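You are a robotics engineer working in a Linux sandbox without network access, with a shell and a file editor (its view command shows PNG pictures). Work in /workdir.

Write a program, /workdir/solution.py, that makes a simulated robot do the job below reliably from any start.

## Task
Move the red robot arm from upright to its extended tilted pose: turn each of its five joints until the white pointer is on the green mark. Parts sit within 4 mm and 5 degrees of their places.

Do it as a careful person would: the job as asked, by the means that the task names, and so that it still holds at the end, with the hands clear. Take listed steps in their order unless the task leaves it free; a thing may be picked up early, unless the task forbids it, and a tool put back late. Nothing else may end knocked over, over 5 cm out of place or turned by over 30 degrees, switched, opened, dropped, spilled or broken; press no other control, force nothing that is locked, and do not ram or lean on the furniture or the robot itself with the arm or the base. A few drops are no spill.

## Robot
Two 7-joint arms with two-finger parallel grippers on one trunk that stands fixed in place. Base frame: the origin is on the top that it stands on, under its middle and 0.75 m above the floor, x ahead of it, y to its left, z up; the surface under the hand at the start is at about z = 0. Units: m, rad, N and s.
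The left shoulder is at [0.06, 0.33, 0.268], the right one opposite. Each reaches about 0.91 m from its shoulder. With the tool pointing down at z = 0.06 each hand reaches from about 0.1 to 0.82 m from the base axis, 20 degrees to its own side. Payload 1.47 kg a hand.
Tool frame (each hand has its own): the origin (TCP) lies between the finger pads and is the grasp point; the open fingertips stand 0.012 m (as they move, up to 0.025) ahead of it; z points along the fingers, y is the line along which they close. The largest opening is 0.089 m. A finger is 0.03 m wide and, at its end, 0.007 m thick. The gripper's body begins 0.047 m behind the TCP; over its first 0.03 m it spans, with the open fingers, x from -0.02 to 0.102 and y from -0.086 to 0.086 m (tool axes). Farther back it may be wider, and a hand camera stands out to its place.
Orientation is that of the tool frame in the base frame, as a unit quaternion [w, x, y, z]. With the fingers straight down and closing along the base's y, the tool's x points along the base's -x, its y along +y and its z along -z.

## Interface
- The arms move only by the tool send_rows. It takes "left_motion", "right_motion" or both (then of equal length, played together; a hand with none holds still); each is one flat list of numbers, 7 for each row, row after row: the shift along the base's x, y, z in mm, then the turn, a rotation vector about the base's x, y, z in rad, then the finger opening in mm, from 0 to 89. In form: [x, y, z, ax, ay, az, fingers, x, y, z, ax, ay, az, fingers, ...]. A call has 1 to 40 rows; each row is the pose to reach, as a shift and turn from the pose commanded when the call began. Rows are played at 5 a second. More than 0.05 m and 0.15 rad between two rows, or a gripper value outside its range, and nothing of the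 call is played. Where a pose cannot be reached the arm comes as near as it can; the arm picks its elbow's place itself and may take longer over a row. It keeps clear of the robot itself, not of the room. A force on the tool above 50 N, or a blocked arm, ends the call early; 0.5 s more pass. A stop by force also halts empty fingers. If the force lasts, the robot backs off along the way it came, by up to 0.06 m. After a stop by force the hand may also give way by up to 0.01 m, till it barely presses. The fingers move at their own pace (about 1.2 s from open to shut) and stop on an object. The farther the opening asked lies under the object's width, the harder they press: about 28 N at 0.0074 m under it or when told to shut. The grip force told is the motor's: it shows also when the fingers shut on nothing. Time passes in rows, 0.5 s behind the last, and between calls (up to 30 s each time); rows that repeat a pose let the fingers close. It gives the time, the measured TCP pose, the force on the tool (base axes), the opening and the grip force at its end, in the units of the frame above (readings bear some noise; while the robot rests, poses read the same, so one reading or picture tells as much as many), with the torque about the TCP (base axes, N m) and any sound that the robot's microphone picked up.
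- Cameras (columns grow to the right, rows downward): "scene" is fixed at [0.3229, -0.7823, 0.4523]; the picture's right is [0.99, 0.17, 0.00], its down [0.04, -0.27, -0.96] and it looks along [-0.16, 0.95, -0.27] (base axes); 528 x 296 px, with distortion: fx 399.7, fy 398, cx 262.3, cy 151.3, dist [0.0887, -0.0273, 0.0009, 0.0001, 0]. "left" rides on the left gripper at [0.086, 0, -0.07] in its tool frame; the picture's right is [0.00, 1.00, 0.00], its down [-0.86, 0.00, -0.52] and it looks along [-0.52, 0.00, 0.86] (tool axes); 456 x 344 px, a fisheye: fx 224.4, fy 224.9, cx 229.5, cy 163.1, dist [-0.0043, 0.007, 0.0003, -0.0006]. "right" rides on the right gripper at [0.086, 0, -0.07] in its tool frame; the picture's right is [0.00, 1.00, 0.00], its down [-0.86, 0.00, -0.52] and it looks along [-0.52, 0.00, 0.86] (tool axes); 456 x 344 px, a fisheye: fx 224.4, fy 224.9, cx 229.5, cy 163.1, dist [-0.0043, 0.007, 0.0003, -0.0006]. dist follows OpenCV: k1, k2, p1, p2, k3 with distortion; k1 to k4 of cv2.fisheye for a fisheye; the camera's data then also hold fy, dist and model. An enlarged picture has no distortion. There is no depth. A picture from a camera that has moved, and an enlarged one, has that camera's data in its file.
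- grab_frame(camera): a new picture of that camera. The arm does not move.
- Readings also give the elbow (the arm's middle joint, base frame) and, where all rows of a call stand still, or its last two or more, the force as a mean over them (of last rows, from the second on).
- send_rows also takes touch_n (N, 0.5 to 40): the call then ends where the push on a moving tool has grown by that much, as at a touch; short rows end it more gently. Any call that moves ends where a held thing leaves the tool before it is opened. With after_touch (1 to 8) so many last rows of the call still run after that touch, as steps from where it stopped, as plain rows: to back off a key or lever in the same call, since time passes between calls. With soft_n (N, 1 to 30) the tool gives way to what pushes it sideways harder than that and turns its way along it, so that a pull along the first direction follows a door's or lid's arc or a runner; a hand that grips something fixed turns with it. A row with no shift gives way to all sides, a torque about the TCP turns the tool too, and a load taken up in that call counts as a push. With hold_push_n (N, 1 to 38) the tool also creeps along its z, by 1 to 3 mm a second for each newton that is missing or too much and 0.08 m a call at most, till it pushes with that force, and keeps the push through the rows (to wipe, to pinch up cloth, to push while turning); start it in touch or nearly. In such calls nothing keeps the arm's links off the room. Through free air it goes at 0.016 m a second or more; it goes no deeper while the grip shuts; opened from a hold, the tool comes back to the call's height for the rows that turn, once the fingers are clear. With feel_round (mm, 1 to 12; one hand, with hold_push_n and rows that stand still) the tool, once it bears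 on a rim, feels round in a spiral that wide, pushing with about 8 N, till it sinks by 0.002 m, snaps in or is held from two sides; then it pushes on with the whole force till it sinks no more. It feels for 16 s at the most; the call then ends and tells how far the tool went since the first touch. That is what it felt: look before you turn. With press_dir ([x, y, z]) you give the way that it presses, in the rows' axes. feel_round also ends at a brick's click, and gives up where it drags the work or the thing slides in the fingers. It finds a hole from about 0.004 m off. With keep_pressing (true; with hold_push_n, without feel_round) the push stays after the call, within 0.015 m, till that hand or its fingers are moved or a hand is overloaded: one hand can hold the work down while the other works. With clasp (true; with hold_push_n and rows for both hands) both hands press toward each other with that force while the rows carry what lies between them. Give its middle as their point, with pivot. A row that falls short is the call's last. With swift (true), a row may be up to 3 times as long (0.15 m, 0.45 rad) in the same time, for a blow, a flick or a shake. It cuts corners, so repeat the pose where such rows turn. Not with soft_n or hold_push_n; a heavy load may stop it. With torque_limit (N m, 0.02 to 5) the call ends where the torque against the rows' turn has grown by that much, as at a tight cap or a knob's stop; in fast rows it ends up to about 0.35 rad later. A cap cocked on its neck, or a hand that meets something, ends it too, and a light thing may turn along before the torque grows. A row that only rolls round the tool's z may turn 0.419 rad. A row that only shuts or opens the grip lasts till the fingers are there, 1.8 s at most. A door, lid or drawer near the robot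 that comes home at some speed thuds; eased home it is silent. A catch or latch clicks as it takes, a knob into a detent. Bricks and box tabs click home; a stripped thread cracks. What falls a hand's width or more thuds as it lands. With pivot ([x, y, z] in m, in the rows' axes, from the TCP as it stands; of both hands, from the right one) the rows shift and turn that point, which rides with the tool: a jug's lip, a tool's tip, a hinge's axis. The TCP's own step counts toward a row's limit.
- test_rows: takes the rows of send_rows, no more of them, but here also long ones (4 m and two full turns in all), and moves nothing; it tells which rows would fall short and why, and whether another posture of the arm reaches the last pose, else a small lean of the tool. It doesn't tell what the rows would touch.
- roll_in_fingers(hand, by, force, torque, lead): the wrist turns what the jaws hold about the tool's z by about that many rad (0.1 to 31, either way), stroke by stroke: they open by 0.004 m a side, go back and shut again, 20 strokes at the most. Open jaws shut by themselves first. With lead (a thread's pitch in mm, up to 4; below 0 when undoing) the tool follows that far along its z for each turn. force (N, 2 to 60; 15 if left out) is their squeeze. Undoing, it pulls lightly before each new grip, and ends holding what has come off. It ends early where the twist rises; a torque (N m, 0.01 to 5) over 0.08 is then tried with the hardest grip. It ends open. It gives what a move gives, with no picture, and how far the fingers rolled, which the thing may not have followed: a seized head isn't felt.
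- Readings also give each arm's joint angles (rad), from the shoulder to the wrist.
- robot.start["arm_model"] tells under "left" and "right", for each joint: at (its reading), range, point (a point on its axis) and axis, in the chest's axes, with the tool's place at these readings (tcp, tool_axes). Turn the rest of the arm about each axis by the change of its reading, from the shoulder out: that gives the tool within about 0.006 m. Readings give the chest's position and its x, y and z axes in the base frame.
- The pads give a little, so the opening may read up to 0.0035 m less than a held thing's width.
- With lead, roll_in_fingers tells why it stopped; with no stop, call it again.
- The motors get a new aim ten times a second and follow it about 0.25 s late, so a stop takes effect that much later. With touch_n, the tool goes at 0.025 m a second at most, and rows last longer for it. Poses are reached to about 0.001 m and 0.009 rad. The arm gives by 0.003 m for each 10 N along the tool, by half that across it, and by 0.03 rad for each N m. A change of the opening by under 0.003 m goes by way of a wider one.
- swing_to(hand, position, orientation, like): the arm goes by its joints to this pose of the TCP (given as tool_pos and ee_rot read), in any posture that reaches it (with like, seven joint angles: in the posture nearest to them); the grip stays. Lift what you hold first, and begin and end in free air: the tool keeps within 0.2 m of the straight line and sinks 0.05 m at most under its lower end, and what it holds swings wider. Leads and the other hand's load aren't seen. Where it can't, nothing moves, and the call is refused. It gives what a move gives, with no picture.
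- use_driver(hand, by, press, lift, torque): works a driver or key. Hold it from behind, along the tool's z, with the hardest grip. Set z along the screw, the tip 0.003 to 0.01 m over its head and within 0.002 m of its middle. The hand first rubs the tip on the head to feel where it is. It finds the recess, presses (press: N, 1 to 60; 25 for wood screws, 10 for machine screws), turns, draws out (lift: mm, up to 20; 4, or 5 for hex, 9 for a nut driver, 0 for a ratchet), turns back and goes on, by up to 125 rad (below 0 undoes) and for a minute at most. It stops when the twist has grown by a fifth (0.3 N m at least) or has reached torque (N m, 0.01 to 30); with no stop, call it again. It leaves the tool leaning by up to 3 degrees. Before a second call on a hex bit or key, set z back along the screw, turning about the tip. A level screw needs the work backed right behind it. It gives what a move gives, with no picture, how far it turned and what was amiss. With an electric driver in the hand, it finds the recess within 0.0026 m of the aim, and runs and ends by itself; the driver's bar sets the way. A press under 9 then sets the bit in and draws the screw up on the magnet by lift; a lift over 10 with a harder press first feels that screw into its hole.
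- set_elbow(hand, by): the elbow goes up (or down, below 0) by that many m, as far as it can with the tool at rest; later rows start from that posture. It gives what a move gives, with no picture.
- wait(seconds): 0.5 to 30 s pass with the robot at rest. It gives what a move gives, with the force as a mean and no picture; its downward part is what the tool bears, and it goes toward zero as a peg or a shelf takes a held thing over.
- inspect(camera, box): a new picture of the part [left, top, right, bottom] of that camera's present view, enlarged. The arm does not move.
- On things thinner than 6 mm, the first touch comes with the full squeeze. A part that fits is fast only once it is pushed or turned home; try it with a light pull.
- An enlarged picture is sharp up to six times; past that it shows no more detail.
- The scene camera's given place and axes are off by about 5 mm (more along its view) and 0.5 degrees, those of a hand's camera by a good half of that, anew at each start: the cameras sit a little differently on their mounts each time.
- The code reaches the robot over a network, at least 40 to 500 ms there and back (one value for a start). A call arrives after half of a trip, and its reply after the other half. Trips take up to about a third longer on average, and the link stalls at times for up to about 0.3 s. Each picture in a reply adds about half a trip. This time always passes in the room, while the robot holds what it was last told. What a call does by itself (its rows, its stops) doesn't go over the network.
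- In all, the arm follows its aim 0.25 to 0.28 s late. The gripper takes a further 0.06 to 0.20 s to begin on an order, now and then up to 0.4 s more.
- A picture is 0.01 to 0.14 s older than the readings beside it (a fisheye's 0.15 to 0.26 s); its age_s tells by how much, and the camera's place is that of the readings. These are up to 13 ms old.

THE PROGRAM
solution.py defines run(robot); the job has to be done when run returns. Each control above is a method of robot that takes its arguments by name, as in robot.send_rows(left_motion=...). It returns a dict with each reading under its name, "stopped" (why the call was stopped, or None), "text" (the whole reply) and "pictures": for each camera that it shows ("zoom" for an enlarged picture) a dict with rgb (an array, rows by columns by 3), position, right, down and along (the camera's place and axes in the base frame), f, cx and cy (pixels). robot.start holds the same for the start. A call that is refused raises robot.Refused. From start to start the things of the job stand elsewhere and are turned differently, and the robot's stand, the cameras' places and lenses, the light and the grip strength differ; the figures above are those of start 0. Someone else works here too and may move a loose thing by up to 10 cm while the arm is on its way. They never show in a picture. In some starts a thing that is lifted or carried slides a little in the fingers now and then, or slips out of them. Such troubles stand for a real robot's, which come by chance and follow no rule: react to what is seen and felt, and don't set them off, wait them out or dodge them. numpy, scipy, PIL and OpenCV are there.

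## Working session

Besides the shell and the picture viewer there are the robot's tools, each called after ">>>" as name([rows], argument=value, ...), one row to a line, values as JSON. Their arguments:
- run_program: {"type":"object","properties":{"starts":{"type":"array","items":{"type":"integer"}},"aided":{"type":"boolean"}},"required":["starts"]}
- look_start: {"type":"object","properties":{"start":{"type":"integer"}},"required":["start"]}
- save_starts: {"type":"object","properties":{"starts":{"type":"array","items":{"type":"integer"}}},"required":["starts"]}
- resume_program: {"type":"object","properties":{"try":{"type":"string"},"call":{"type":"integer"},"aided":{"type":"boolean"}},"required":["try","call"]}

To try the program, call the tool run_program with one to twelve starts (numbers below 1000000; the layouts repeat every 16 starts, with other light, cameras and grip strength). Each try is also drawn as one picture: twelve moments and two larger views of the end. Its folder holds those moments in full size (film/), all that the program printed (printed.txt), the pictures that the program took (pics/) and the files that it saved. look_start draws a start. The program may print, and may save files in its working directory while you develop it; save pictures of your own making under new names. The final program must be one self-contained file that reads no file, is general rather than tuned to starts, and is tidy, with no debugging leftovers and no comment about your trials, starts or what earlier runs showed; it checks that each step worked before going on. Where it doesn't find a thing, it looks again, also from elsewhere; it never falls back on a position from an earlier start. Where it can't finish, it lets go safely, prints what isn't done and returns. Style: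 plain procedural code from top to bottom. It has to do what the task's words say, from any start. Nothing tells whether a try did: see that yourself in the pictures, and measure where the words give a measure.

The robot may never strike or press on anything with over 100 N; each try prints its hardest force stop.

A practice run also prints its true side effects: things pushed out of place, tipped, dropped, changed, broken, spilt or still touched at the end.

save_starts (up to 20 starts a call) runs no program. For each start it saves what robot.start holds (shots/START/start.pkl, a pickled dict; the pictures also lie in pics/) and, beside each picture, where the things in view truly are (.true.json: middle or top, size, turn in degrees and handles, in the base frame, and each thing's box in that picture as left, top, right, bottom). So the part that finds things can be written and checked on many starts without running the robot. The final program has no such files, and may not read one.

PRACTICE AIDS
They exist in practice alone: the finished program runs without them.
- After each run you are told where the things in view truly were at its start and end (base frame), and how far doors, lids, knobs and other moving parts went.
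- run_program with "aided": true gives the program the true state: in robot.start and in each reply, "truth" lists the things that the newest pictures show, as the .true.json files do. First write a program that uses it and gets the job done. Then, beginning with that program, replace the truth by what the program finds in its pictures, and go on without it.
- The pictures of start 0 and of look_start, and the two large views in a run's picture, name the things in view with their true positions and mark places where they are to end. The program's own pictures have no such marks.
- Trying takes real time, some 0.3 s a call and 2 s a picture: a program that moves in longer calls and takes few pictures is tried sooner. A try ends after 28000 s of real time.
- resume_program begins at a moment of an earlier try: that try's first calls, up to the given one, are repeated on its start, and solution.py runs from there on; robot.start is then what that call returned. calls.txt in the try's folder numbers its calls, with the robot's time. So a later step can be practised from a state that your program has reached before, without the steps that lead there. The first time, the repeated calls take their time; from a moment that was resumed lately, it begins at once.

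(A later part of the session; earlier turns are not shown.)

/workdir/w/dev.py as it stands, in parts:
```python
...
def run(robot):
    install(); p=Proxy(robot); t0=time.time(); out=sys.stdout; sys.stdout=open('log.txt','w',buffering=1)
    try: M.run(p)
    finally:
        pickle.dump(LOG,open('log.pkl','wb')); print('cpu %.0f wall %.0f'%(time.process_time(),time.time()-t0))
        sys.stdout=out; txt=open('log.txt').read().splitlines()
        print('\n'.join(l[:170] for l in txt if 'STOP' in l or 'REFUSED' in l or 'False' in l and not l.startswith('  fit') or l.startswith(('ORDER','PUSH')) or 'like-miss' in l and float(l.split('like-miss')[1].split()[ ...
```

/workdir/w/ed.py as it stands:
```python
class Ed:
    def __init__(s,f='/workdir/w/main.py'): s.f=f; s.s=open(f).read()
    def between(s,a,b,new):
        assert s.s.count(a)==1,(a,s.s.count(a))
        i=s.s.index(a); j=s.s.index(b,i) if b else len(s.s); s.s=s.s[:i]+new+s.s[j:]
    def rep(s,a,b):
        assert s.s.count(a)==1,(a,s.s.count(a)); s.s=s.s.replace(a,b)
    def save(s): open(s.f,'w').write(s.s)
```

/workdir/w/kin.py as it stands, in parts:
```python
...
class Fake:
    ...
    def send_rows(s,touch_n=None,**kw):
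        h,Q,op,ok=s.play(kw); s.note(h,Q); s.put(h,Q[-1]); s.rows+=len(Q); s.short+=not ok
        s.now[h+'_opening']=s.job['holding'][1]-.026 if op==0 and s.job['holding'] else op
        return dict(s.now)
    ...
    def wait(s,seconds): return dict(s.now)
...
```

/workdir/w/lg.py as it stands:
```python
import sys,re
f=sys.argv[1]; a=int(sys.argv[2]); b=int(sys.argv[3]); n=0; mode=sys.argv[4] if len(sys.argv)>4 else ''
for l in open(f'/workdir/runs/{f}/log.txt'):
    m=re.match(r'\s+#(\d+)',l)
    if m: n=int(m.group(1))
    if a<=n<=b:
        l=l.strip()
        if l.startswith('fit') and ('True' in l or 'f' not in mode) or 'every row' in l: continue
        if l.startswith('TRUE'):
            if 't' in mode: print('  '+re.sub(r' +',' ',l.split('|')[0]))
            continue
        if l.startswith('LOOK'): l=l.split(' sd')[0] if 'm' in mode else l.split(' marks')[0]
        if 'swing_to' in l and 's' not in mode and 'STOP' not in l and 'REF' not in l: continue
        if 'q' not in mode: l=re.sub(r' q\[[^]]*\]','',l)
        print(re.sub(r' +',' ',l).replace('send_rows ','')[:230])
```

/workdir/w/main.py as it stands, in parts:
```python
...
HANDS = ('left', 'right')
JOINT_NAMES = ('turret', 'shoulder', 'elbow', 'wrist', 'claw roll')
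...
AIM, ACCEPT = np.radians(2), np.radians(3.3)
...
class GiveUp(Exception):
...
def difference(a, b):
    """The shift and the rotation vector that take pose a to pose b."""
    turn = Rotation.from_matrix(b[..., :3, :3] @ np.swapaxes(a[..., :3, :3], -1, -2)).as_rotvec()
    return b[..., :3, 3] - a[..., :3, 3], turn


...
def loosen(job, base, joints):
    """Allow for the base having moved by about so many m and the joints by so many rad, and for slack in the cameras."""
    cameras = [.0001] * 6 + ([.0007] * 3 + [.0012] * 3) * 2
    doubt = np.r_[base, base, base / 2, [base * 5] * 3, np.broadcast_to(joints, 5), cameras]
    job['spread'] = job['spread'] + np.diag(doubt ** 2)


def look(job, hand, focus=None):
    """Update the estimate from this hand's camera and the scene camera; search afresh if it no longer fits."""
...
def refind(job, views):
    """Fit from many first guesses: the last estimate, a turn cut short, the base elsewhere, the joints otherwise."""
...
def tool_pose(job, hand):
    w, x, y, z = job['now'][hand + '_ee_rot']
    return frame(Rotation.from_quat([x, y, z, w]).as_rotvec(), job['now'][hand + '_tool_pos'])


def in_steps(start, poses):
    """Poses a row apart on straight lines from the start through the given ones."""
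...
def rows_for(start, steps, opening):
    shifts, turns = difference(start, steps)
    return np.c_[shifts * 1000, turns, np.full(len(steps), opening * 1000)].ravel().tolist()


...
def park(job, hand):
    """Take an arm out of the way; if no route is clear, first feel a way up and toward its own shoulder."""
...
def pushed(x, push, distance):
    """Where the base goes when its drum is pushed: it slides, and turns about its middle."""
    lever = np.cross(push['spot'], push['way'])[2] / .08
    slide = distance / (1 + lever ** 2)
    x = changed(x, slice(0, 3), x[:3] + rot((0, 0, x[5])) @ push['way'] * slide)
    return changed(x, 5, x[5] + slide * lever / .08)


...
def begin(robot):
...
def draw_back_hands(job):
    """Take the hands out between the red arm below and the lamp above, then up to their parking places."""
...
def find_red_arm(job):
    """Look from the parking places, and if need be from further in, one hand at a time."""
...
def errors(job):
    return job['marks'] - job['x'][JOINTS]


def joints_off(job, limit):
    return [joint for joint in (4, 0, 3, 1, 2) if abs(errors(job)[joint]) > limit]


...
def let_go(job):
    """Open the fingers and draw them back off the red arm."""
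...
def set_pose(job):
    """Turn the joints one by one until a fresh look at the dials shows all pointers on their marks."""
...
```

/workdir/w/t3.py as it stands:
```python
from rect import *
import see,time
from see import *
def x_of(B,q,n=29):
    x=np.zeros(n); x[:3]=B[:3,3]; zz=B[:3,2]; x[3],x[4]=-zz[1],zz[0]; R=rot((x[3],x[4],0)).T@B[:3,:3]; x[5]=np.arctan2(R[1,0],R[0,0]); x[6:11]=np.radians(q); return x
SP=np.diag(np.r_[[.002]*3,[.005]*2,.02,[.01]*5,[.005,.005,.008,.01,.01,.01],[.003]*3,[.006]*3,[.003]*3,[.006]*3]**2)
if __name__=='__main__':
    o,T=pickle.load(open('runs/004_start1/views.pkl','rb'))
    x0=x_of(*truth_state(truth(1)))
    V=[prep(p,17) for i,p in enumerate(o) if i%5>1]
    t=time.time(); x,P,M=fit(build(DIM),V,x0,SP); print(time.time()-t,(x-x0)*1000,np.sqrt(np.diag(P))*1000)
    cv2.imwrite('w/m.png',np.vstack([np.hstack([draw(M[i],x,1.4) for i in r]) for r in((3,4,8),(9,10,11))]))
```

>>> run_program(starts=[52,60,64,65,66,69,70,71], aided=true)

```text
start 52: the program ran to its end; ended at 138 s after 74 calls; force stops 0; side effects: none; picture: runs/020_start52/film.png
truly, at the start (base frame, m): robot arm middle [0.227, 0.045, 0.05], turned 10.0 degrees; forearm middle [0.208, -0.014, 0.268], turned to -0.4 degrees (shut -30.0, open 80.0); upper arm middle [0.221, 0.045, 0.209], turned to -0.8 degrees (shut -70.0, open 25.0); wrist middle [0.145, -0.066, 0.265], turned to -0.2 degrees (shut -90.0, open 60.0); monitor middle [0.624, 0.027, 0.347], turned to 0.0 degrees (shut -12.0, open 12.0); monitor power button middle [0.602, -0.203, 0.213], slid to -0.0 (shut 0.0, open 0.002); gripper middle [0.117, -0.105, 0.263], turned to -0.0 degrees (shut -30.0, open 150.0); arm turret middle [0.21, 0.056, 0.119], turned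 to 45.7 degrees (shut -100.0, open 100.0); ctrl key middle [0.471, 0.171, 0.03], slid to -0.0 (shut 0.0, open 0.004); system key middle [0.472, -0.044, 0.03], slid to -0.0 (shut 0.0, open 0.004); menu key middle [0.472, -0.068, 0.03], slid to -0.0 (shut 0.0, open 0.004); right alt key middle [0.472, -0.02, 0.03], slid to -0.0 (shut 0.0, open 0.004); function key middle [0.471, 0.147, 0.03], slid to -0.0 (shut 0.0, open 0.004); shift key middle [0.49, 0.161, 0.032], slid to -0.0 (shut 0.0, open 0.004); right ctrl key middle [0.472, -0.091, 0.03], slid to -0.0 (shut 0.0, open 0.004); slash key middle [0.491, -0.041, 0.032], slid to -0.0 (shut 0.0, open 0.004)
truly, at the end (base frame, m): robot arm middle [0.239, 0.037, 0.05], turned 18.0 degrees; upper door latch middle [0.429, -0.365, 0.184], turned to 0.0 degrees (shut 0.0, open 90.0); upper arm middle [0.233, 0.038, 0.209], turned to -0.8 degrees (shut -70.0, open 25.0); forearm middle [0.186, -0.002, 0.267], turned to -0.4 degrees (shut -30.0, open 80.0)
truly, parts that move: forearm turns from -30 (shut) to 80 (open) degrees: -0.4 at the start, -0.4 to -0.3 on the way, -0.4 at the end; upper arm turns from -70 (shut) to 25 (open) degrees: -0.8 at the start, -0.8 to -0.8 on the way, -0.8 at the end; wrist turns from -90 (shut) to 60 (open) degrees: -0.2 at the start, -0.4 to -0.2 on the way, -0.4 at the end; monitor turns from -12 (shut) to 12 (open) degrees: 0 at the start, 0 to 0 on the way, 0 at the end; monitor power button slides from 0 (shut) to 2 (open) mm: -0 at the start, -0 to -0 on the way, -0 at the end; gripper turns from -30 (shut) to 150 (open) degrees: -0 at the start, -0 to -0 on the way, -0 at the end; arm turret turns from -100 (shut) to 100 (open) degrees: 45.7 at the start, -0.2 to 45.7 on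 the way, -0.2 at the end; ctrl key slides from 0 (shut) to 4 (open) mm: -0 at the start, -0 to -0 on the way, -0 at the end
Stopped: the right hand is caught beside the base
Not done: the shoulder is 34 degrees off its mark.
Not done: the elbow is 50 degrees off its mark.
Not done: the wrist is 52 degrees off its mark.
Not done: the claw roll is 91 degrees off its mark.
cpu 26 wall 223
['LOOK True b [228.6  46.2  14.4] tilt [-0.  -1.6] yaw 189.8 q [-0.2 -0.9 -0.3 -0.2  0.3] marks [  0.  -35.   49.5 -52.   91. ] [2 2 2 1 2] sd [0.4 0.2 0.3 0.5 1.1]']

start 60: the program ran to its end; ended at 284 s after 190 calls; force stops 0; side effects: none; picture: runs/020_start60/film.png
truly, at the start (base frame, m): robot arm middle [0.161, -0.013, 0.05], turned 71.0 degrees; gripper middle [0.225, -0.178, 0.271], turned to -0.0 degrees (shut -30.0, open 150.0); wrist middle [0.205, -0.134, 0.271], turned to -0.2 degrees (shut -90.0, open 60.0); forearm middle [0.191, -0.054, 0.271], turned to -0.3 degrees (shut -30.0, open 80.0); monitor middle [0.574, -0.023, 0.347], turned to 0.0 degrees (shut -12.0, open 12.0); upper arm middle [0.149, -0.014, 0.208], turned to -0.5 degrees (shut -70.0, open 25.0); upper door latch middle [0.379, -0.415, 0.184], turned to 0.0 degrees (shut 0.0, open 90.0); ctrl key middle [0.421, 0.121, 0.03], slid to -0.0 (shut 0.0, open 0.004); function key middle [0.421, 0.097, 0.03], slid to -0.0 (shut 0.0, open 0.004); shift key middle [0.44, 0.111, 0.032], slid to -0.0 (shut 0.0, open 0.004); alt key middle [0.421, 0.073, 0.03], slid to -0.0 (shut 0.0, open 0.004); caps lock key middle [0.459, 0.116, 0.033], slid to -0.0 (shut 0.0, open 0.004); letter z key middle [0.44, 0.08, 0.032], slid to -0.0 (shut 0.0, open 0.004); letter a key middle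 [0.459, 0.09, 0.033], slid to -0.0 (shut 0.0, open 0.004); tab key middle [0.478, 0.119, 0.035], slid to -0.0 (shut 0.0, open 0.004); letter x key middle [0.44, 0.061, 0.032], slid to -0.0 (shut 0.0, open 0.004)
truly, at the end (base frame, m): robot arm middle [0.156, 0.006, 0.049], turned 77.0 degrees; upper door latch middle [0.379, -0.415, 0.184], turned to 0.0 degrees (shut 0.0, open 90.0); wrist middle [0.102, -0.191, 0.265], turned to -55.4 degrees (shut -90.0, open 60.0); gripper middle [0.095, -0.226, 0.233], turned to 91.0 degrees (shut -30.0, open 150.0); forearm middle [0.139, -0.124, 0.259], turned to 49.7 degrees (shut -30.0, open 80.0); monitor power button middle [0.552, -0.252, 0.213], slid to -0.0 (shut 0.0, open 0.002)
truly, parts that move: gripper turns from -30 (shut) to 150 (open) degrees: -0 at the start, -0.8 to 91.3 on the way, 91 at the end; wrist turns from -90 (shut) to 60 (open) degrees: -0.2 at the start, -55.4 to -0.2 on the way, -55.4 at the end; forearm turns from -30 (shut) to 80 (open) degrees: -0.3 at the start, -0.6 to 49.7 on the way, 49.7 at the end; monitor turns from -12 (shut) to 12 (open) degrees: 0 at the start, 0 to 0 on the way, 0 at the end; upper arm turns from -70 (shut) to 25 (open) degrees: -0.5 at the start, -34.8 to -0.5 on the way, -34.8 at the end; upper door latch turns from 0 (shut) to 90 (open) degrees: 0 at the start, 0 to 0 on the way, 0 at the end; ctrl key slides from 0 (shut) to 4 (open) mm: -0 at the start, -0 to -0 on the way, -0 at the end; function key slides from 0 (shut) to 4 (open) mm: -0 at the start, -0 to -0 on the way, -0 at the end
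PUSH left [43.4 33.8 21. ] [-1.  -0.3  0. ] 0.028 total [-4.4 15.7] 4.8 room 5
PUSH left [43.4 33.8 21. ] [-1.  -0.3  0. ] 0.013 total [-5.3 19.4] 6.1 room 9
ORDER 4 4 3 1 2 room 9
cpu 49 wall 479
['LOOK True b [158.9   5.7  15.2] tilt [ 0.2 -3.4] yaw 256.9 q [  0.9 -34.7  50.1 -55.7  90.3] marks [  0.  -34.5  49.5 -54.5  90. ] [2 2 2 2 2] sd [0.4 0.2 0.3 0.4 1.2]']

start 64: the program ran to its end; ended at 327 s after 185 calls; force stops 0; side effects: none; picture: runs/020_start64/film.png
truly, at the start (base frame, m): robot arm middle [0.203, -0.025, 0.051], turned 93.0 degrees; gripper middle [0.338, -0.147, 0.27], turned to -0.0 degrees (shut -30.0, open 150.0); forearm middle [0.259, -0.045, 0.271], turned to -0.4 degrees (shut -30.0, open 80.0); wrist middle [0.303, -0.114, 0.27], turned to -0.1 degrees (shut -90.0, open 60.0); upper door latch middle [0.429, -0.365, 0.184], turned to 0.0 degrees (shut 0.0, open 90.0); monitor middle [0.624, 0.027, 0.347], turned to 0.0 degrees (shut -12.0, open 12.0); upper arm middle [0.202, -0.026, 0.21], turned to -0.0 degrees (shut -70.0, open 25.0); arm turret middle [0.19, -0.04, 0.121], turned to 45.0 degrees (shut -100.0, open 100.0); space key middle [0.471, 0.051, 0.031], slid to -0.0 (shut 0.0, open 0.004); computer side door middle [0.562, -0.372, 0.106], turned to 0.0 degrees (shut 0.0, open 50.0); alt key middle [0.471, 0.123, 0.03], slid to -0.0 (shut 0.0, open 0.004); letter v key middle [0.49, 0.073, 0.032], slid to -0.0 (shut 0.0, open 0.004); letter c key middle [0.49, 0.092, 0.032], slid to -0.0 (shut 0.0, open 0.004); letter b key middle [0.49, 0.054, 0.032], slid to -0.0 (shut 0.0, open 0.004); letter x key middle [0.49, 0.111, 0.032], slid to -0.0 (shut 0.0, open 0.004); letter n key middle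 [0.49, 0.035, 0.032], slid to -0.0 (shut 0.0, open 0.004)
truly, at the end (base frame, m): robot arm middle [0.203, -0.025, 0.051], turned 93.0 degrees; wrist middle [0.213, -0.226, 0.268], turned to -54.4 degrees (shut -90.0, open 60.0); gripper middle [0.214, -0.263, 0.236], turned to 90.6 degrees (shut -30.0, open 150.0); forearm middle [0.232, -0.152, 0.261], turned to 48.5 degrees (shut -30.0, open 80.0); upper door latch middle [0.429, -0.365, 0.184], turned to 0.0 degrees (shut 0.0, open 90.0); upper arm middle [0.204, -0.065, 0.198], turned to -34.7 degrees (shut -70.0, open 25.0)
truly, parts that move: gripper turns from -30 (shut) to 150 (open) degrees: -0 at the start, -0 to 90.6 on the way, 90.6 at the end; forearm turns from -30 (shut) to 80 (open) degrees: -0.4 at the start, -1 to 48.5 on the way, 48.5 at the end; wrist turns from -90 (shut) to 60 (open) degrees: -0.1 at the start, -54.4 to 0.8 on the way, -54.4 at the end; upper door latch turns from 0 (shut) to 90 (open) degrees: 0 at the start, 0 to 0 on the way, 0 at the end; monitor turns from -12 (shut) to 12 (open) degrees: 0 at the start, 0 to 0 on the way, 0 at the end; upper arm turns from -70 (shut) to 25 (open) degrees: -0 at the start, -34.7 to -0 on the way, -34.7 at the end; arm turret turns from -100 (shut) to 100 (open) degrees: 45 at the start, -0.7 to 45.1 on the way, -0.5 at the end; space key slides from 0 (shut) to 4 (open) mm: -0 at the start, -0 to -0 on the way, -0 at the end
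ORDER 4 4 0 3 1 2 room 102
ORDER 2 room 102
cpu 50 wall 450
['LOOK True b [203.3 -25.9  16.7] tilt [ 0.1 -0. ] yaw 273.1 q [ -0.4 -34.5  48.4 -54.4  90.4] marks [  0.  -34.5  49.5 -55.   90. ] [2 2 2 2 2] sd [0.2 0.2 0.2 0.3 1.3]']

start 65: the program ran to its end; ended at 408 s after 231 calls; force stops 0; side effects: none; picture: runs/020_start65/film.png
truly, at the start (base frame, m): robot arm middle [0.24, 0.019, 0.051], turned 165.0 degrees; gripper middle [0.397, 0.111, 0.27], turned to -0.0 degrees (shut -30.0, open 150.0); wrist middle [0.354, 0.088, 0.27], turned to -0.1 degrees (shut -90.0, open 60.0); forearm middle [0.276, 0.067, 0.271], turned to -0.4 degrees (shut -30.0, open 80.0); upper arm middle [0.24, 0.018, 0.21], turned to -0.0 degrees (shut -70.0, open 25.0); arm turret middle [0.249, 0.003, 0.121], turned to 45.0 degrees (shut -100.0, open 100.0); monitor middle [0.624, 0.027, 0.347], turned to 0.0 degrees (shut -12.0, open 12.0); right ctrl key middle [0.472, -0.091, 0.03], slid to -0.0 (shut 0.0, open 0.004); left arrow key middle [0.472, -0.118, 0.03], slid to -0.0 (shut 0.0, open 0.004); menu key middle [0.472, -0.068, 0.03], slid to -0.0 (shut 0.0, open 0.004); down arrow key middle [0.472, -0.137, 0.03], slid to -0.0 (shut 0.0, open 0.004); upper door latch middle [0.429, -0.365, 0.184], turned to 0.0 degrees (shut 0.0, open 90.0); right arrow key middle [0.472, -0.156, 0.03], slid to -0.0 (shut 0.0, open 0.004); system key middle [0.472, -0.044, 0.03], slid to -0.0 (shut 0.0, open 0.004); right shift key middle [0.491, -0.077, 0.032], slid to -0.0 (shut 0.0, open 0.004); up arrow key middle [0.491, -0.137, 0.032], slid to -0.0 (shut 0.0, open 0.004)
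truly, at the end (base frame, m): robot arm middle [0.24, 0.019, 0.051], turned 165.0 degrees; upper door latch middle [0.429, -0.365, 0.184], turned to 0.0 degrees (shut 0.0, open 90.0); wrist middle [0.432, -0.035, 0.271], turned to -55.8 degrees (shut -90.0, open 60.0); forearm middle [0.368, 0.006, 0.262], turned to 49.5 degrees (shut -30.0, open 80.0)
truly, parts that move: gripper turns from -30 (shut) to 150 (open) degrees: -0 at the start, -0 to 90.5 on the way, 90.2 at the end; wrist turns from -90 (shut) to 60 (open) degrees: -0.1 at the start, -55.8 to 1 on the way, -55.8 at the end; forearm turns from -30 (shut) to 80 (open) degrees: -0.4 at the start, -2.5 to 49.5 on the way, 49.5 at the end; upper arm turns from -70 (shut) to 25 (open) degrees: -0 at the start, -34.5 to 0.3 on the way, -34.5 at the end; arm turret turns from -100 (shut) to 100 (open) degrees: 45 at the start, -1.8 to 45 on the way, -1.3 at the end; monitor turns from -12 (shut) to 12 (open) degrees: 0 at the start, 0 to 0 on the way, 0 at the end; right ctrl key slides from 0 (shut) to 4 (open) mm: -0 at the start, -0 to -0 on the way, -0 at the end; left arrow key slides from 0 (shut) to 4 (open) mm: -0 at the start, -0 to -0 on the way, -0 at the end
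ORDER 4 4 0 3 3 1 2 room 245
cpu 64 wall 523
['LOOK True b [240.4  18.5  16.8] tilt [ 0.1 -0.1] yaw -14.8 q [ -1.  -34.7  49.6 -55.6  90.1] marks [  0. -35.  50. -54.  90.] [2 2 2 2 2] sd [0.3 0.2 0.2 0.3 1. ]']

start 66: the program ran to its end; ended at 425 s after 207 calls; force stops 0; side effects: none; picture: runs/020_start66/film.png
truly, at the start (base frame, m): robot arm middle [0.253, 0.104, 0.051], turned 86.0 degrees; gripper middle [0.371, -0.034, 0.27], turned to -0.0 degrees (shut -30.0, open 150.0); monitor middle [0.574, 0.077, 0.347], turned to 0.0 degrees (shut -12.0, open 12.0); wrist middle [0.34, 0.004, 0.27], turned to -0.1 degrees (shut -90.0, open 60.0); forearm middle [0.306, 0.078, 0.271], turned to -0.4 degrees (shut -30.0, open 80.0); monitor power button middle [0.552, -0.152, 0.213], slid to -0.0 (shut 0.0, open 0.002); upper arm middle [0.252, 0.104, 0.21], turned to -0.0 degrees (shut -70.0, open 25.0); motor shaft middle [0.48, 0.502, 0.046], turned to 0.0 degrees (shut 0.0, open 360.0); earbud case lid middle [0.464, 0.436, 0.016], turned to -0.0 degrees (shut 0.0, open 100.0); earbud case middle [0.447, 0.464, 0.015], turned -148.0 degrees; spare plug middle [0.408, 0.44, 0.003], turned -115.0 degrees; charging plug middle [0.432, 0.487, 0.015], turned -148.0 degrees; small screen middle [0.644, 0.064, 0.085], turned -90.0 degrees; phone middle [0.309, 0.409, 0.004], turned -81.0 degrees; equals key middle [0.498, -0.005, 0.036], slid to -0.0 (shut 0.0, open 0.004); close bracket key middle [0.479, -0.015, 0.034], slid to -0.0 (shut 0.0, open 0.004)
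truly, at the end (base frame, m): robot arm middle [0.253, 0.104, 0.051], turned 86.0 degrees; upper door latch middle [0.379, -0.315, 0.184], turned to 0.0 degrees (shut 0.0, open 90.0); gripper middle [0.236, -0.132, 0.238], turned to 91.0 degrees (shut -30.0, open 150.0); wrist middle [0.24, -0.095, 0.27], turned to -55.7 degrees (shut -90.0, open 60.0); forearm middle [0.267, -0.024, 0.262], turned to 49.3 degrees (shut -30.0, open 80.0); upper arm middle [0.249, 0.065, 0.198], turned to -34.6 degrees (shut -70.0, open 25.0); lamp arm middle [0.642, -0.246, 0.517], turned to 0.0 degrees (shut -10.0, open 30.0); arm turret middle [0.234, 0.106, 0.121], turned to 0.3 degrees (shut -100.0, open 100.0)
truly, parts that move: gripper turns from -30 (shut) to 150 (open) degrees: -0 at the start, -0 to 91.3 on the way, 91 at the end; monitor turns from -12 (shut) to 12 (open) degrees: 0 at the start, 0 to 0 on the way, 0 at the end; wrist turns from -90 (shut) to 60 (open) degrees: -0.1 at the start, -55.7 to 0.9 on the way, -55.7 at the end; forearm turns from -30 (shut) to 80 (open) degrees: -0.4 at the start, -1.6 to 49.3 on the way, 49.3 at the end; monitor power button slides from 0 (shut) to 2 (open) mm: -0 at the start, -0 to -0 on the way, -0 at the end; upper arm turns from -70 (shut) to 25 (open) degrees: -0 at the start, -34.9 to 0.7 on the way, -34.6 at the end; motor shaft turns from 0 (shut) to 360 (open) degrees: 0 at the start, 0 to 0 on the way, 0 at the end; earbud case lid turns from 0 (shut) to 100 (open) degrees: -0 at the start, -0 to -0 on the way, -0 at the end
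ORDER 4 4 0 3 3 1 2 room 189
cpu 60 wall 567
['LOOK True b [254.2 104.2  17.1] tilt [-0.  -0.1] yaw 265.6 q [  0.3 -34.7  49.2 -55.5  91.8] marks [  0.  -34.5  50.  -55.5  90.5] [2 2 2 2 2] sd [0.3 0.2 0.3 0.4 0.7]']

start 69: the program ran to its end; ended at 449 s after 227 calls; force stops 0; side effects: none; picture: runs/020_start69/film.png
truly, at the start (base frame, m): robot arm middle [0.272, 0.004, 0.051], turned 86.0 degrees; gripper middle [0.391, -0.133, 0.27], turned to -0.0 degrees (shut -30.0, open 150.0); wrist middle [0.36, -0.096, 0.27], turned to -0.1 degrees (shut -90.0, open 60.0); forearm middle [0.325, -0.022, 0.271], turned to -0.4 degrees (shut -30.0, open 80.0); monitor power button middle [0.602, -0.203, 0.213], slid to -0.0 (shut 0.0, open 0.002); upper arm middle [0.271, 0.003, 0.21], turned to -0.0 degrees (shut -70.0, open 25.0); monitor middle [0.624, 0.027, 0.347], turned to 0.0 degrees (shut -12.0, open 12.0); upper door latch middle [0.429, -0.365, 0.184], turned to 0.0 degrees (shut 0.0, open 90.0); down arrow key middle [0.472, -0.137, 0.03], slid to -0.0 (shut 0.0, open 0.004); left arrow key middle [0.472, -0.118, 0.03], slid to -0.0 (shut 0.0, open 0.004); right arrow key middle [0.472, -0.156, 0.03], slid to -0.0 (shut 0.0, open 0.004); up arrow key middle [0.491, -0.137, 0.032], slid to -0.0 (shut 0.0, open 0.004); right ctrl key middle [0.472, -0.091, 0.03], slid to -0.0 (shut 0.0, open 0.004); right shift key middle [0.491, -0.077, 0.032], slid to -0.0 (shut 0.0, open 0.004); menu key middle [0.472, -0.068, 0.03], slid to -0.0 (shut 0.0, open 0.004); end key middle [0.529, -0.136, 0.034], slid to -0.0 (shut 0.0, open 0.004)
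truly, at the end (base frame, m): robot arm middle [0.272, 0.004, 0.051], turned 86.0 degrees; wrist middle [0.26, -0.196, 0.269], turned to -53.7 degrees (shut -90.0, open 60.0); gripper middle [0.256, -0.233, 0.238], turned to 90.9 degrees (shut -30.0, open 150.0); forearm middle [0.287, -0.124, 0.262], turned to 48.2 degrees (shut -30.0, open 80.0); upper door latch middle [0.429, -0.365, 0.184], turned to 0.0 degrees (shut 0.0, open 90.0); upper arm middle [0.268, -0.035, 0.198], turned to -34.3 degrees (shut -70.0, open 25.0)
truly, parts that move: gripper turns from -30 (shut) to 150 (open) degrees: -0 at the start, -0.1 to 90.9 on the way, 90.9 at the end; wrist turns from -90 (shut) to 60 (open) degrees: -0.1 at the start, -53.7 to 1 on the way, -53.7 at the end; forearm turns from -30 (shut) to 80 (open) degrees: -0.4 at the start, -1.5 to 48.2 on the way, 48.2 at the end; monitor power button slides from 0 (shut) to 2 (open) mm: -0 at the start, -0 to -0 on the way, -0 at the end; upper arm turns from -70 (shut) to 25 (open) degrees: -0 at the start, -35.3 to 1.5 on the way, -34.3 at the end; monitor turns from -12 (shut) to 12 (open) degrees: 0 at the start, 0 to 0 on the way, 0 at the end; upper door latch turns from 0 (shut) to 90 (open) degrees: 0 at the start, 0 to 0 on the way, 0 at the end; down arrow key slides from 0 (shut) to 4 (open) mm: -0 at the start, -0 to -0 on the way, -0 at the end
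ORDER 4 4 0 3 1 2 room 148
cpu 61 wall 597
['LOOK True b [271.7   3.7  16.6] tilt [-0.1 -0.2] yaw 266.1 q [  0.1 -34.4  48.4 -53.6  91.7] marks [  0.  -35.   49.5 -55.   91. ] [2 2 2 2 2] sd [0.3 0.2 0.3 0.6 1.3]']

start 70: the program ran to its end; ended at 290 s after 153 calls; force stops 0; side effects: none; picture: runs/020_start70/film.png
truly, at the start (base frame, m): robot arm middle [0.221, 0.024, 0.05], turned -171.0 degrees; gripper middle [0.325, 0.17, 0.269], turned to 0.0 degrees (shut -30.0, open 150.0); wrist middle [0.295, 0.132, 0.269], turned to -0.2 degrees (shut -90.0, open 60.0); forearm middle [0.231, 0.082, 0.269], turned to -0.4 degrees (shut -30.0, open 80.0); upper arm middle [0.218, 0.023, 0.208], turned to -0.6 degrees (shut -70.0, open 25.0); monitor middle [0.624, -0.073, 0.347], turned to 0.0 degrees (shut -12.0, open 12.0); arm turret middle [0.234, 0.012, 0.12], turned to 44.4 degrees (shut -100.0, open 100.0); right alt key middle [0.472, -0.12, 0.03], slid to -0.0 (shut 0.0, open 0.004); system key middle [0.472, -0.144, 0.03], slid to -0.0 (shut 0.0, open 0.004); menu key middle [0.472, -0.168, 0.03], slid to -0.0 (shut 0.0, open 0.004); dot key middle [0.491, -0.122, 0.032], slid to -0.0 (shut 0.0, open 0.004); comma key middle [0.491, -0.103, 0.032], slid to -0.0 (shut 0.0, open 0.004); slash key middle [0.491, -0.141, 0.032], slid to -0.0 (shut 0.0, open 0.004); letter m key middle [0.491, -0.084, 0.032], slid to -0.0 (shut 0.0, open 0.004); right ctrl key middle [0.472, -0.191, 0.03], slid to -0.0 (shut 0.0, open 0.004); space key middle [0.471, -0.049, 0.031], slid to -0.0 (shut 0.0, open 0.004)
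truly, at the end (base frame, m): robot arm middle [0.221, 0.024, 0.05], turned -171.0 degrees; upper door latch middle [0.429, -0.465, 0.184], turned to 0.0 degrees (shut 0.0, open 90.0); forearm middle [0.34, 0.062, 0.263], turned to 48.9 degrees (shut -30.0, open 80.0); wrist middle [0.415, 0.049, 0.271], turned to -55.2 degrees (shut -90.0, open 60.0); lamp arm middle [0.692, -0.396, 0.517], turned to 0.0 degrees (shut -10.0, open 30.0); upper arm middle [0.257, 0.027, 0.197], turned to -35.0 degrees (shut -70.0, open 25.0)
truly, parts that move: gripper turns from -30 (shut) to 150 (open) degrees: 0 at the start, 0 to 90.9 on the way, 90.6 at the end; wrist turns from -90 (shut) to 60 (open) degrees: -0.2 at the start, -55.2 to -0.1 on the way, -55.2 at the end; forearm turns from -30 (shut) to 80 (open) degrees: -0.4 at the start, -1.7 to 48.9 on the way, 48.9 at the end; upper arm turns from -70 (shut) to 25 (open) degrees: -0.6 at the start, -35 to -0.6 on the way, -35 at the end; monitor turns from -12 (shut) to 12 (open) degrees: 0 at the start, 0 to 0 on the way, 0 at the end; arm turret turns from -100 (shut) to 100 (open) degrees: 44.4 at the start, -1.6 to 44.6 on the way, -1.6 at the end; right alt key slides from 0 (shut) to 4 (open) mm: -0 at the start, -0 to -0 on the way, -0 at the end; system key slides from 0 (shut) to 4 (open) mm: -0 at the start, -0 to -0 on the way, -0 at the end
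ORDER 4 4 0 3 1 2 room 225
cpu 38 wall 396
['LOOK True b [222.3  23.9  14.4] tilt [ 0.3 -1.6] yaw 8.5 q [ -1.5 -35.2  49.2 -55.   90.4] marks [  0.  -35.   50.  -54.5  90. ] [2 2 2 2 2] sd [0.3 0.2 0.2 0.3 1. ]']

start 71: the program ran to its end; ended at 326 s after 163 calls; force stops 0; side effects: none; picture: runs/020_start71/film.png
truly, at the start (base frame, m): robot arm middle [0.195, 0.138, 0.051], turned 73.0 degrees; wrist middle [0.258, 0.02, 0.27], turned to -0.1 degrees (shut -90.0, open 60.0); gripper middle [0.28, -0.023, 0.27], turned to -0.0 degrees (shut -30.0, open 150.0); forearm middle [0.241, 0.1, 0.271], turned to -0.4 degrees (shut -30.0, open 80.0); upper arm middle [0.194, 0.137, 0.21], turned to -0.0 degrees (shut -70.0, open 25.0); crumpled tissue middle [0.328, 0.547, 0.014]; arm turret middle [0.178, 0.129, 0.121], turned to 45.0 degrees (shut -100.0, open 100.0); charging plug middle [0.482, 0.537, 0.015], turned -148.0 degrees; phone middle [0.359, 0.459, 0.004], turned -81.0 degrees; earbud case middle [0.497, 0.514, 0.015], turned -148.0 degrees; spare plug middle [0.458, 0.491, 0.003], turned -115.0 degrees; tissue middle [0.339, 0.47, 0.0]; earbud case lid middle [0.514, 0.486, 0.016], turned to -0.0 degrees (shut 0.0, open 100.0); phone middle [0.457, 0.583, 0.006], turned -60.0 degrees; stepper motor middle [0.58, 0.53, 0.019], turned -38.0 degrees; monitor middle [0.624, 0.127, 0.347], turned to 0.0 degrees (shut -12.0, open 12.0)
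truly, at the end (base frame, m): robot arm middle [0.195, 0.138, 0.051], turned 73.0 degrees; upper door latch middle [0.429, -0.265, 0.184], turned to 0.0 degrees (shut 0.0, open 90.0); gripper middle [0.124, -0.089, 0.239], turned to 91.3 degrees (shut -30.0, open 150.0); upper arm middle [0.183, 0.101, 0.198], turned to -34.5 degrees (shut -70.0, open 25.0); lamp head middle [0.434, -0.098, 0.678], turned to 0.0 degrees (shut -25.0, open 25.0); wrist middle [0.136, -0.053, 0.27], turned to -54.1 degrees (shut -90.0, open 60.0); arm turret middle [0.177, 0.143, 0.121], turned to -0.3 degrees (shut -100.0, open 100.0); forearm middle [0.179, 0.01, 0.262], turned to 49.2 degrees (shut -30.0, open 80.0)
truly, parts that move: wrist turns from -90 (shut) to 60 (open) degrees: -0.1 at the start, -54.1 to 0.2 on the way, -54.1 at the end; gripper turns from -30 (shut) to 150 (open) degrees: -0 at the start, -0.1 to 91.4 on the way, 91.3 at the end; forearm turns from -30 (shut) to 80 (open) degrees: -0.4 at the start, -0.8 to 49.2 on the way, 49.2 at the end; upper arm turns from -70 (shut) to 25 (open) degrees: -0 at the start, -34.6 to 0.5 on the way, -34.5 at the end; arm turret turns from -100 (shut) to 100 (open) degrees: 45 at the start, -0.3 to 45.1 on the way, -0.3 at the end; earbud case lid turns from 0 (shut) to 100 (open) degrees: -0 at the start, -0 to -0 on the way, -0 at the end; monitor turns from -12 (shut) to 12 (open) degrees: 0 at the start, 0 to 0 on the way, 0 at the end; upper door latch turns from 0 (shut) to 90 (open) degrees: 0 at the start, 0 to 0 on the way, 0 at the end
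ORDER 4 4 0 3 1 2 room 120
cpu 43 wall 392
['LOOK True b [195.5 137.1  17. ] tilt [-0.1 -0.2] yaw 252.6 q [ -0.2 -34.5  49.3 -54.1  91.8] marks [  0.  -34.5  50.  -54.5  90.5] [2 2 2 2 2] sd [0.3 0.2 0.2 0.3 1.1]']
```

```bash
cd /workdir && python w/lg.py 020_start52 45 80 sqtm | cut -c1-230; python w/lg.py 019_start36 45 72 sqt | cut -c1-200
```

```text
#48 t87 right [0.2011, -0.021, 0.3288] F[0.2, 0.3, 0.3] open 0.0438 q[ 0.9 -0.5 0.2 2.2 0.1 1.4 0.1] rows 1
#49 t90 right [0.2034, -0.0211, 0.2744] F[0.4, 1.4, -0.2] open 0.0438 q[ 0.9 -0.5 0.2 2.4 0.1 1.2 0.1] rows 3
#50 t91 right [0.2032, -0.0209, 0.2745] F[-1.0, 1.3, 0.1] open 0.0179 q[ 0.9 -0.5 0.2 2.4 0.1 1.2 0.1] rows 1
#51 t94 right [0.1611, 0.0124, 0.2734] F[3.5, -0.2, 0.5] open 0.0179 q[ 0.8 -0.5 0.4 2.3 0.2 1.2 1. ] rows 12
#52 t96 right [0.1602, 0.0128, 0.2742] F[0.2, 0.1, -0.1] open 0.0436 q[ 0.8 -0.5 0.4 2.3 0.2 1.2 1. ] rows 1
#53 t99 right [0.1578, 0.0124, 0.334] F[-0.1, 0.2, 0.4] open 0.0436 q[ 0.8 -0.5 0.4 2.1 0.1 1.4 1. ] rows 3
LOOK True b [228.3 46.1 14. ] tilt [-0. -1.6] yaw 189.8 q [-0.2 -0.9 -0.2 -0.2 0.3] marks [ 0. -35. 49.5 -52. 91. ] [2 2 2 1 2]
  TRUE b [228.2 45.5 15. ] tilt [ 0. -1.6] yaw -170.6 q [-0.2 -0.8 -0.3 -0.3 -0. ] 
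TURNED 0 True [ 0.2 -34.1 49.7 -51.8 90.7]
#59 t104 right [0.1579, 0.0123, 0.3337] F[0.8, 0.7, -0.2] open 0.0002 q[ 0.8 -0.5 0.4 2.2 0.1 1.4 1. ] rows 1
#60 t108 right [0.1746, 0.098, 0.3865] F[-0.6, -0.3, -0.2] open 0.0002 q[ 0.9 0.2 0.5 1.3 -0.1 2. 0.1] rows 14
#61 t111 right [0.1755, 0.1172, 0.164] F[0.1, 0.1, 0.2] open 0.0002 q[ 0.9 0.4 0.5 1.7 -0.3 1.5 -0.1] rows 14
LOOK True b [228.6 46.2 14.4] tilt [-0. -1.6] yaw 189.8 q [-0.2 -0.9 -0.3 -0.2 0.3] marks [ 0. -35. 49.5 -52. 91. ] [2 2 2 1 2]
  TRUE b [228.2 45.5 15. ] tilt [ 0. -1.6] yaw -170.6 q [-0.2 -0.8 -0.3 -0.3 -0. ] 
#67 t118 right [0.1755, 0.1176, 0.0643] F[0.1, -0.1, -0.6] open 0.0002 q[ 0.9 0.6 0.5 1.8 -0.4 1.3 -0. ] rows 6
#68 t120 right [0.1856, 0.0883, 0.068] F[-10.5, 14.4, -0.1] open 0.0002 q[ 0.9 0.5 0.5 1.9 -0.3 1.2 -0. ] rows 2
#69 t122 right [0.1825, 0.1081, 0.1622] F[0.4, -1.5, -0.6] open 0.0002 q[ 0.9 0.4 0.5 1.7 -0.3 1.5 -0.1] rows 7
Stopped: the right hand is caught beside the base
#70 t127 right [0.2356, -0.0408, 0.5037] F[0.9, -0.3, 0.3] open 0.0002 q[ 0.8 -0.1 0.4 1.3 -0.3 2.1 -0.1] rows 23
#71 t133 right [0.2506, -0.3829, 0.4694] F[-0.4, -0.6, -1.2] open 0.0002 q[ 0.7 -0.9 -0.5 1.9 -0.1 2. -0.4] rows 23
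#72 set_elbow {'hand': 'right', 'by': -0.04732409209541344} [ 1.1 -1.1 -0.5 1.9 -0.3 2.1 -0.1]
#73 t137 swing_to right [0.2498, -0.3834, 0.4698] F[-0.3, -0.1, 0.0] open 0.0002 q[ 1. -1.1 -0.5 1.9 -0.3 2.1 2.1] like-miss 0.12
#74 set_elbow {'hand': 'right', 'by': -0.014316824726953059} [ 1.1 -1.2 -0.5 1.9 -0.3 2.1 2.2]
The turret is on its mark, 0.2 degrees from the middle.
Not done: the shoulder is 34 degrees off its mark.
Not done: the elbow is 50 degrees off its mark.
Not done: the wrist is 52 degrees off its mark.
Not done: the claw roll is 91 degrees off its mark.
cpu 26 wall 223
#48 t95 right [0.2018, -0.0221, 0.3297] F[0.6, 0.3, 0.5] open 0.0436 q[ 0.8 -0.5 0.3 2.2 0.1 1.4 0.1] rows 1
#49 t98 right [0.2024, -0.0207, 0.2748] F[0.7, -0.4, 0.9] open 0.0436 q[ 0.8 -0.5 0.3 2.4 0.1 1.2 0.1] rows 3
#50 t100 right [0.2029, -0.021, 0.2749] F[1.2, -1.1, -0.1] open 0.0182 q[ 0.8 -0.5 0.3 2.4 0.1 1.2 0.1] rows 1
#51 t103 right [0.1607, 0.0121, 0.2738] F[2.5, -0.2, -0.2] open 0.0182 q[ 0.7 -0.5 0.5 2.3 0.2 1.3 0.9] rows 12
#52 t105 right [0.1598, 0.0124, 0.2747] F[-0.3, -0.1, 0.1] open 0.0435 q[ 0.7 -0.5 0.5 2.3 0.2 1.3 0.9] rows 1
#53 t108 right [0.1572, 0.0121, 0.3346] F[-0.2, 0.3, 0.1] open 0.0435 q[ 0.7 -0.5 0.5 2.1 0.2 1.4 0.9] rows 3
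LOOK True b [227.6 45.8 14.4] tilt [ 0. -1.5] yaw 189.7 q [-0.2 -0.8 -0.3 -0.6 0.1]
  TRUE b [228.4 45.5 15. ] tilt [ 0. -1.6] yaw -170.6 q [-0.2 -0.8 -0.4 -0.3 -0. ] 
TURNED 0 True [ 0.2 -34.2 49.8 -52.9 90.4]
#59 t114 right [0.1571, 0.0121, 0.3344] F[-0.2, -1.2, 0.0] open 0.0 q[ 0.7 -0.5 0.5 2.1 0.2 1.4 0.9] rows 1
#60 t119 right [0.1738, 0.0946, 0.3912] F[-0.5, -0.3, 0.1] open 0.0 q[ 0.8 0.2 0.6 1.3 -0.1 2. 0.1] rows 15
#61 t122 right [0.1747, 0.1173, 0.1657] F[-0.6, 0.1, 0.6] open 0.0 q[ 0.9 0.5 0.6 1.7 -0.3 1.5 -0. ] rows 14
#62 set_elbow {'hand': 'right', 'by': 0.00734868178561765} [ 1. 0.4 0.5 1.7 -0.3 1.5 -0.1]
LOOK True b [227.5 45.7 14.4] tilt [ 0. -1.5] yaw 189.7 q [-0.2 -0.8 -0.2 -0.7 0.1]
  TRUE b [228.4 45.5 15. ] tilt [ 0. -1.6] yaw -170.6 q [-0.2 -0.8 -0.4 -0.3 -0. ] 
#68 t132 right [0.1744, 0.1171, 0.0652] F[-0.8, -0.2, -0.1] open 0.0 q[ 1. 0.6 0.4 1.8 -0.3 1.3 -0. ] rows 6
#69 t135 right [0.1851, 0.0875, 0.0684] F[-9.2, 15.2, -2.6] open 0.0 q[ 0.9 0.5 0.5 1.9 -0.3 1.2 -0.1] rows 2
#70 t137 right [0.1736, 0.1162, 0.1649] F[0.4, -0.2, -0.8] open 0.0 q[ 1. 0.4 0.5 1.7 -0.3 1.5 -0.1] rows 7
LOOK True b [238.9 38.1 14.8] tilt [ 0.1 -1.5] yaw 198.2 q [-0.3 -0.9 -0.1 -0.7 0.1]
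  TRUE b [239.6 37.9 15.1] tilt [ 0. -1.5] yaw -161.7 q [-0.2 -0.8 -0.5 -0.4 -0. ] 
PUSH right [ 33.8 -43.4 21. ] [-0.3 1. 0. ] 0.028 total [11.4 -7.6] 8.5 room 21
ORDER 4 4 3 2 1 room 21
TURN 4 error 90.4
```

View /workdir/runs/020_start52/film.png

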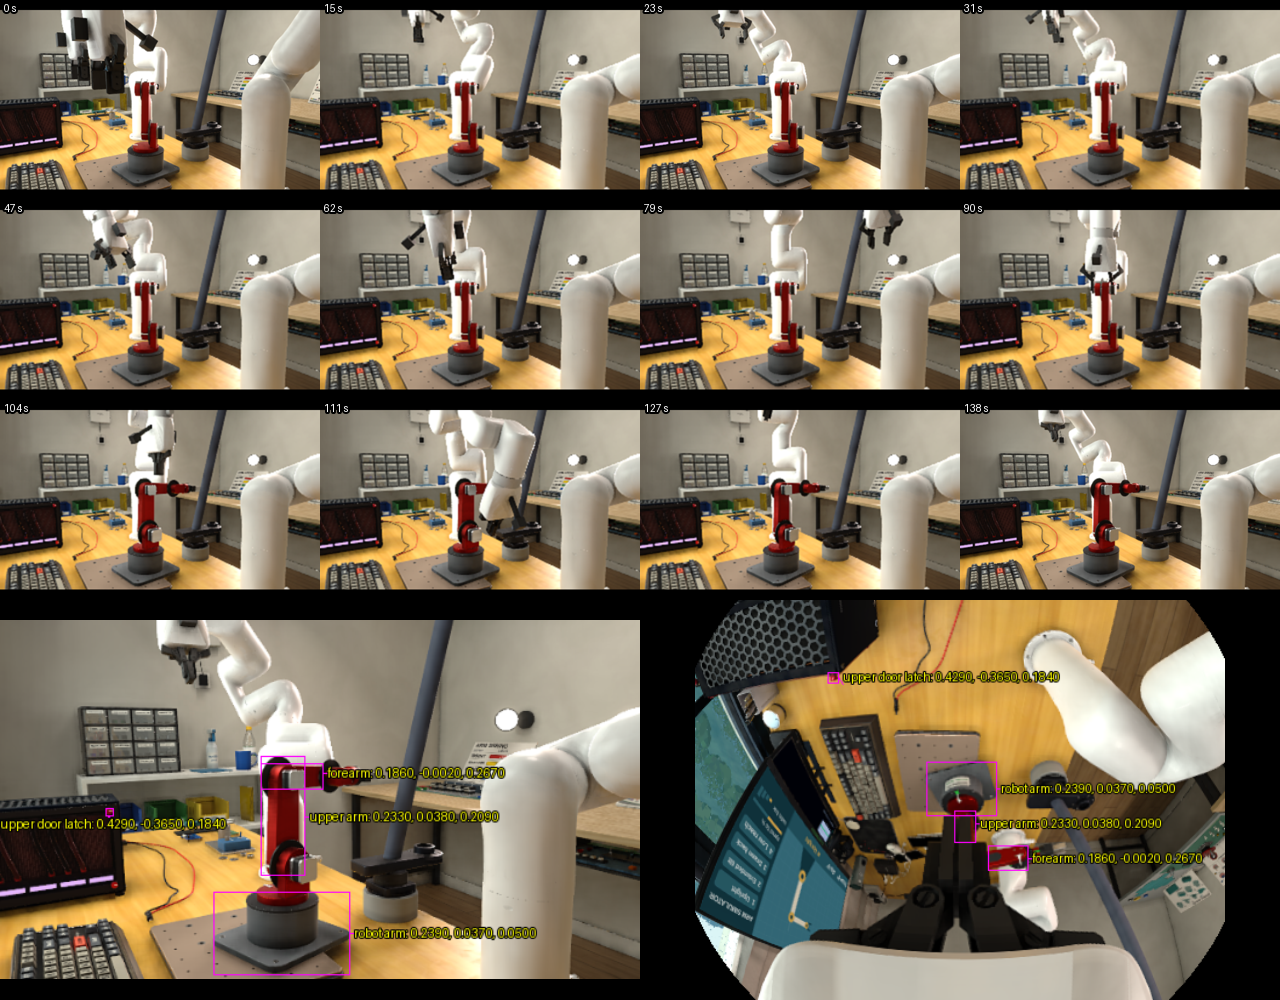

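```bash
cd /workdir/w && cp main.py main_v6.py && python - <<'E'
from ed import Ed
e=Ed()
e.between('def move(job, hand','def set_fingers','''def off_aim(job, hand, distance):
    shift, turn = difference(job['aim'][hand], tool_pose(job, hand))
    return np.linalg.norm(shift) > distance or np.linalg.norm(turn) > 9 * distance


def move(job, hand, poses, opening, **guard):
    """Go through the poses in straight lines; False if the move was stopped or fell short."""
    steps, job['fingers'][hand] = in_steps(job['aim'][hand], poses), opening
    for part in np.array_split(steps, len(steps) // 28 + 1):
        rows = rows_for(job['aim'][hand], part, opening)
        now = job['now'] = job['robot'].send_rows(**{hand + '_motion': rows}, **guard)
        job['aim'][hand] = part[-1]
        if now['stopped'] or off_aim(job, hand, .012):
            only_held_back = not now['stopped'] and np.linalg.norm(now[hand + '_ft_force']) > 6
            if not only_held_back:
                job['aim'][hand] = tool_pose(job, hand)
            return False
    return True


def rest(job):
    """Let the arms settle in free air, where their readings tell what they are aiming at."""
    job['now'] = job['robot'].wait(seconds=.5)
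    for hand in HANDS:
        if off_aim(job, hand, .003):
            job['aim'][hand] = tool_pose(job, hand)


''')
e.rep('''    job['now'] = job['robot'].wait(seconds=.5)
    views = close_ups''','''    rest(job)
    views = close_ups''')
e.rep('''    job['now'] = job['robot'].wait(seconds=.5)
    if refind(''','''    rest(job)
    if refind(''')
e.rep('''        job['now'] = job['robot'].wait(seconds=.5)
        found = refind''','''        rest(job)
        found = refind''')
e.rep('''        gone = np.linalg.norm(job['aim'][hand][:3, 3] - beside[:3, 3])
        job['x'], way_back = pushed(x, push, max(gone - .014, 0)), [beside, above]
    if not move(job, hand, way_back, 0):''','''        gone = np.linalg.norm(tool_pose(job, hand)[:3, 3] - beside[:3, 3])
        job['x'], way_back = pushed(x, push, max(gone - .012, 0)), [beside, above]
    if not (move(job, hand, way_back, 0) or move(job, hand, [above], 0, touch_n=12)):''')
e.rep("turned = np.linalg.norm(difference(held[0], job['aim'][hand])[1])","turned = np.linalg.norm(difference(held[0], tool_pose(job, hand))[1])")
e.rep('''        if not move(job, hand, poses, .089):
            raise GiveUp(f'the {hand} hand could not be drawn back')''','''        if not (move(job, hand, poses, .089) or move(job, hand, poses[1:], .089, touch_n=6)):
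            raise GiveUp(f'the {hand} hand could not be drawn back')''')
e.between('def run(robot):',None,'''def stand_back(job):
    let_go(job)
    for hand in HANDS:
        park(job, hand)


def still_on_marks(job):
    loosen(job, .003, .02)
    return look(job, job['hand']) and not joints_off(job, ACCEPT)


def report(job):
    for name, error, glimpsed in zip(JOINT_NAMES, abs(errors(job)), job['glimpsed']):
        if not glimpsed:
            print(f'Not done: the green mark of the {name} was not found.')
        elif error > ACCEPT:
            print(f'Not done: the {name} is {np.degrees(error):.0f} degrees off its mark.')
        else:
            print(f'The {name} is on its mark, {np.degrees(error):.1f} degrees from the middle.')


def run(robot):
    job = begin(robot)
    for _ in range(3):
        try:
            if not job['found']:
                draw_back_hands(job)
            find_red_arm(job)
            set_pose(job)
            stand_back(job)
            if still_on_marks(job):
                break
        except (GiveUp, robot.Refused) as reason:
            print('Interrupted:', reason)
    try:
        stand_back(job)
    except (GiveUp, robot.Refused) as reason:
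        print('Not done: the hands are not clear, as', reason)
    report(job)
''')
# move stand_back ahead of its first use
blk='''def stand_back(job):
    let_go(job)
    for hand in HANDS:
        park(job, hand)


'''
e.rep(blk,'')
i=e.s.index('def let_go(job):'); j=e.s.index('def push_base'); lg=e.s[i:j]; e.s=e.s[:i]+e.s[j:]
e.rep('def find_red_arm(job):',lg+blk+'def find_red_arm(job):')
e.rep('''    for hand in HANDS:
        park(job, hand)
    rest(job)''','''    stand_back(job)
    rest(job)''')
e.save()
E
sed -i "s/'Not','Stopped','The hands','cpu'/'Not','Interr','cpu'/" dev.py
cd ..; awk 'length>120{print FILENAME": "FNR": "length}' w/main.py | wc -l;  awk 'length>120{print FNR": "$0}' w/main.py; python -m pyflakes w/main.py 2>&1 | head
```

```text
14
26: SCALES = [np.radians(np.arange(low, high + 1)) for low, high in ((-100, 100), (-70, 25), (-30, 80), (-90, 60), (-30, 150))]
493:                 weight = edges['found'] * (1 + edges['sure']) / 2 / (1 + (miss / scale) ** 2) ** 2 / (4 * edges['noise']) ** 2
515:         uv = np.clip(pixels(view, camera_frame(view, np.zeros(SIZE)), points) + 1.5, 0, np.array(red.shape[::-1]) + 1).astype(int)
521:     probes = [(TURRET, (0, 0, .08)), (TURRET, (0, -.024, .1)), (WRIST, (0, 0, 0)), (WRIST, (.02, 0, 0)), (WRIST, (.038, 0, 0))]
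579:     """Allow for the base having moved by about so many m and the joints by so many rad, and for slack in the cameras."""
719:     top = placed(link_frames(job['x']), [FORE, WRIST, CLAW], np.array([(0, 0, .03), (0, 0, .03), (.056, 0, 0)]))[:, 2].max()
776:             way = np.concatenate([np.linspace(a, b, int(abs(b - a).max() / .07) + 2)[1:] for a, b in zip([start, *route], route)])
818:     """Park the idle arm and bring the other to the start of the option's path; True if it can follow that from there."""
846:     seeds = np.array([(a, b, c, 2, 0, 1.5, roll) for a, b, c in ((.9, -.4, -.3), (1.6, -.9, -.8), (.2, -.3, .7)) for roll in (-2, 0, 2)])
911:     if min(red_clearance(job, state) for state in sweep(x, joint, goal, np.radians(3))) < min(job['gap'], red_clearance(job, x) - .002):
1007:         paths = [[push_pose(x, way, .01, height) for height in (.1, .05, 0)] + [push_pose(after, way, .01)] for way in ways]
1049:                hand=None, parked={}, fingers={}, holding=None, give=GIVE.copy(), dice=np.random.default_rng(0), misses=0, gap=.008,
1050:                x=changed(np.r_[.3, np.zeros(SIZE - 1)], JOINTS, UPRIGHT), found=False, turned=None, pushed=np.zeros(SIZE),
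1180:     for option in sorted(distinct.values(), key=lambda option: option['cost'])[job['dice'].integers(job['misses'] + 1):][:6]:
python3.13: No module named pyflakes
```

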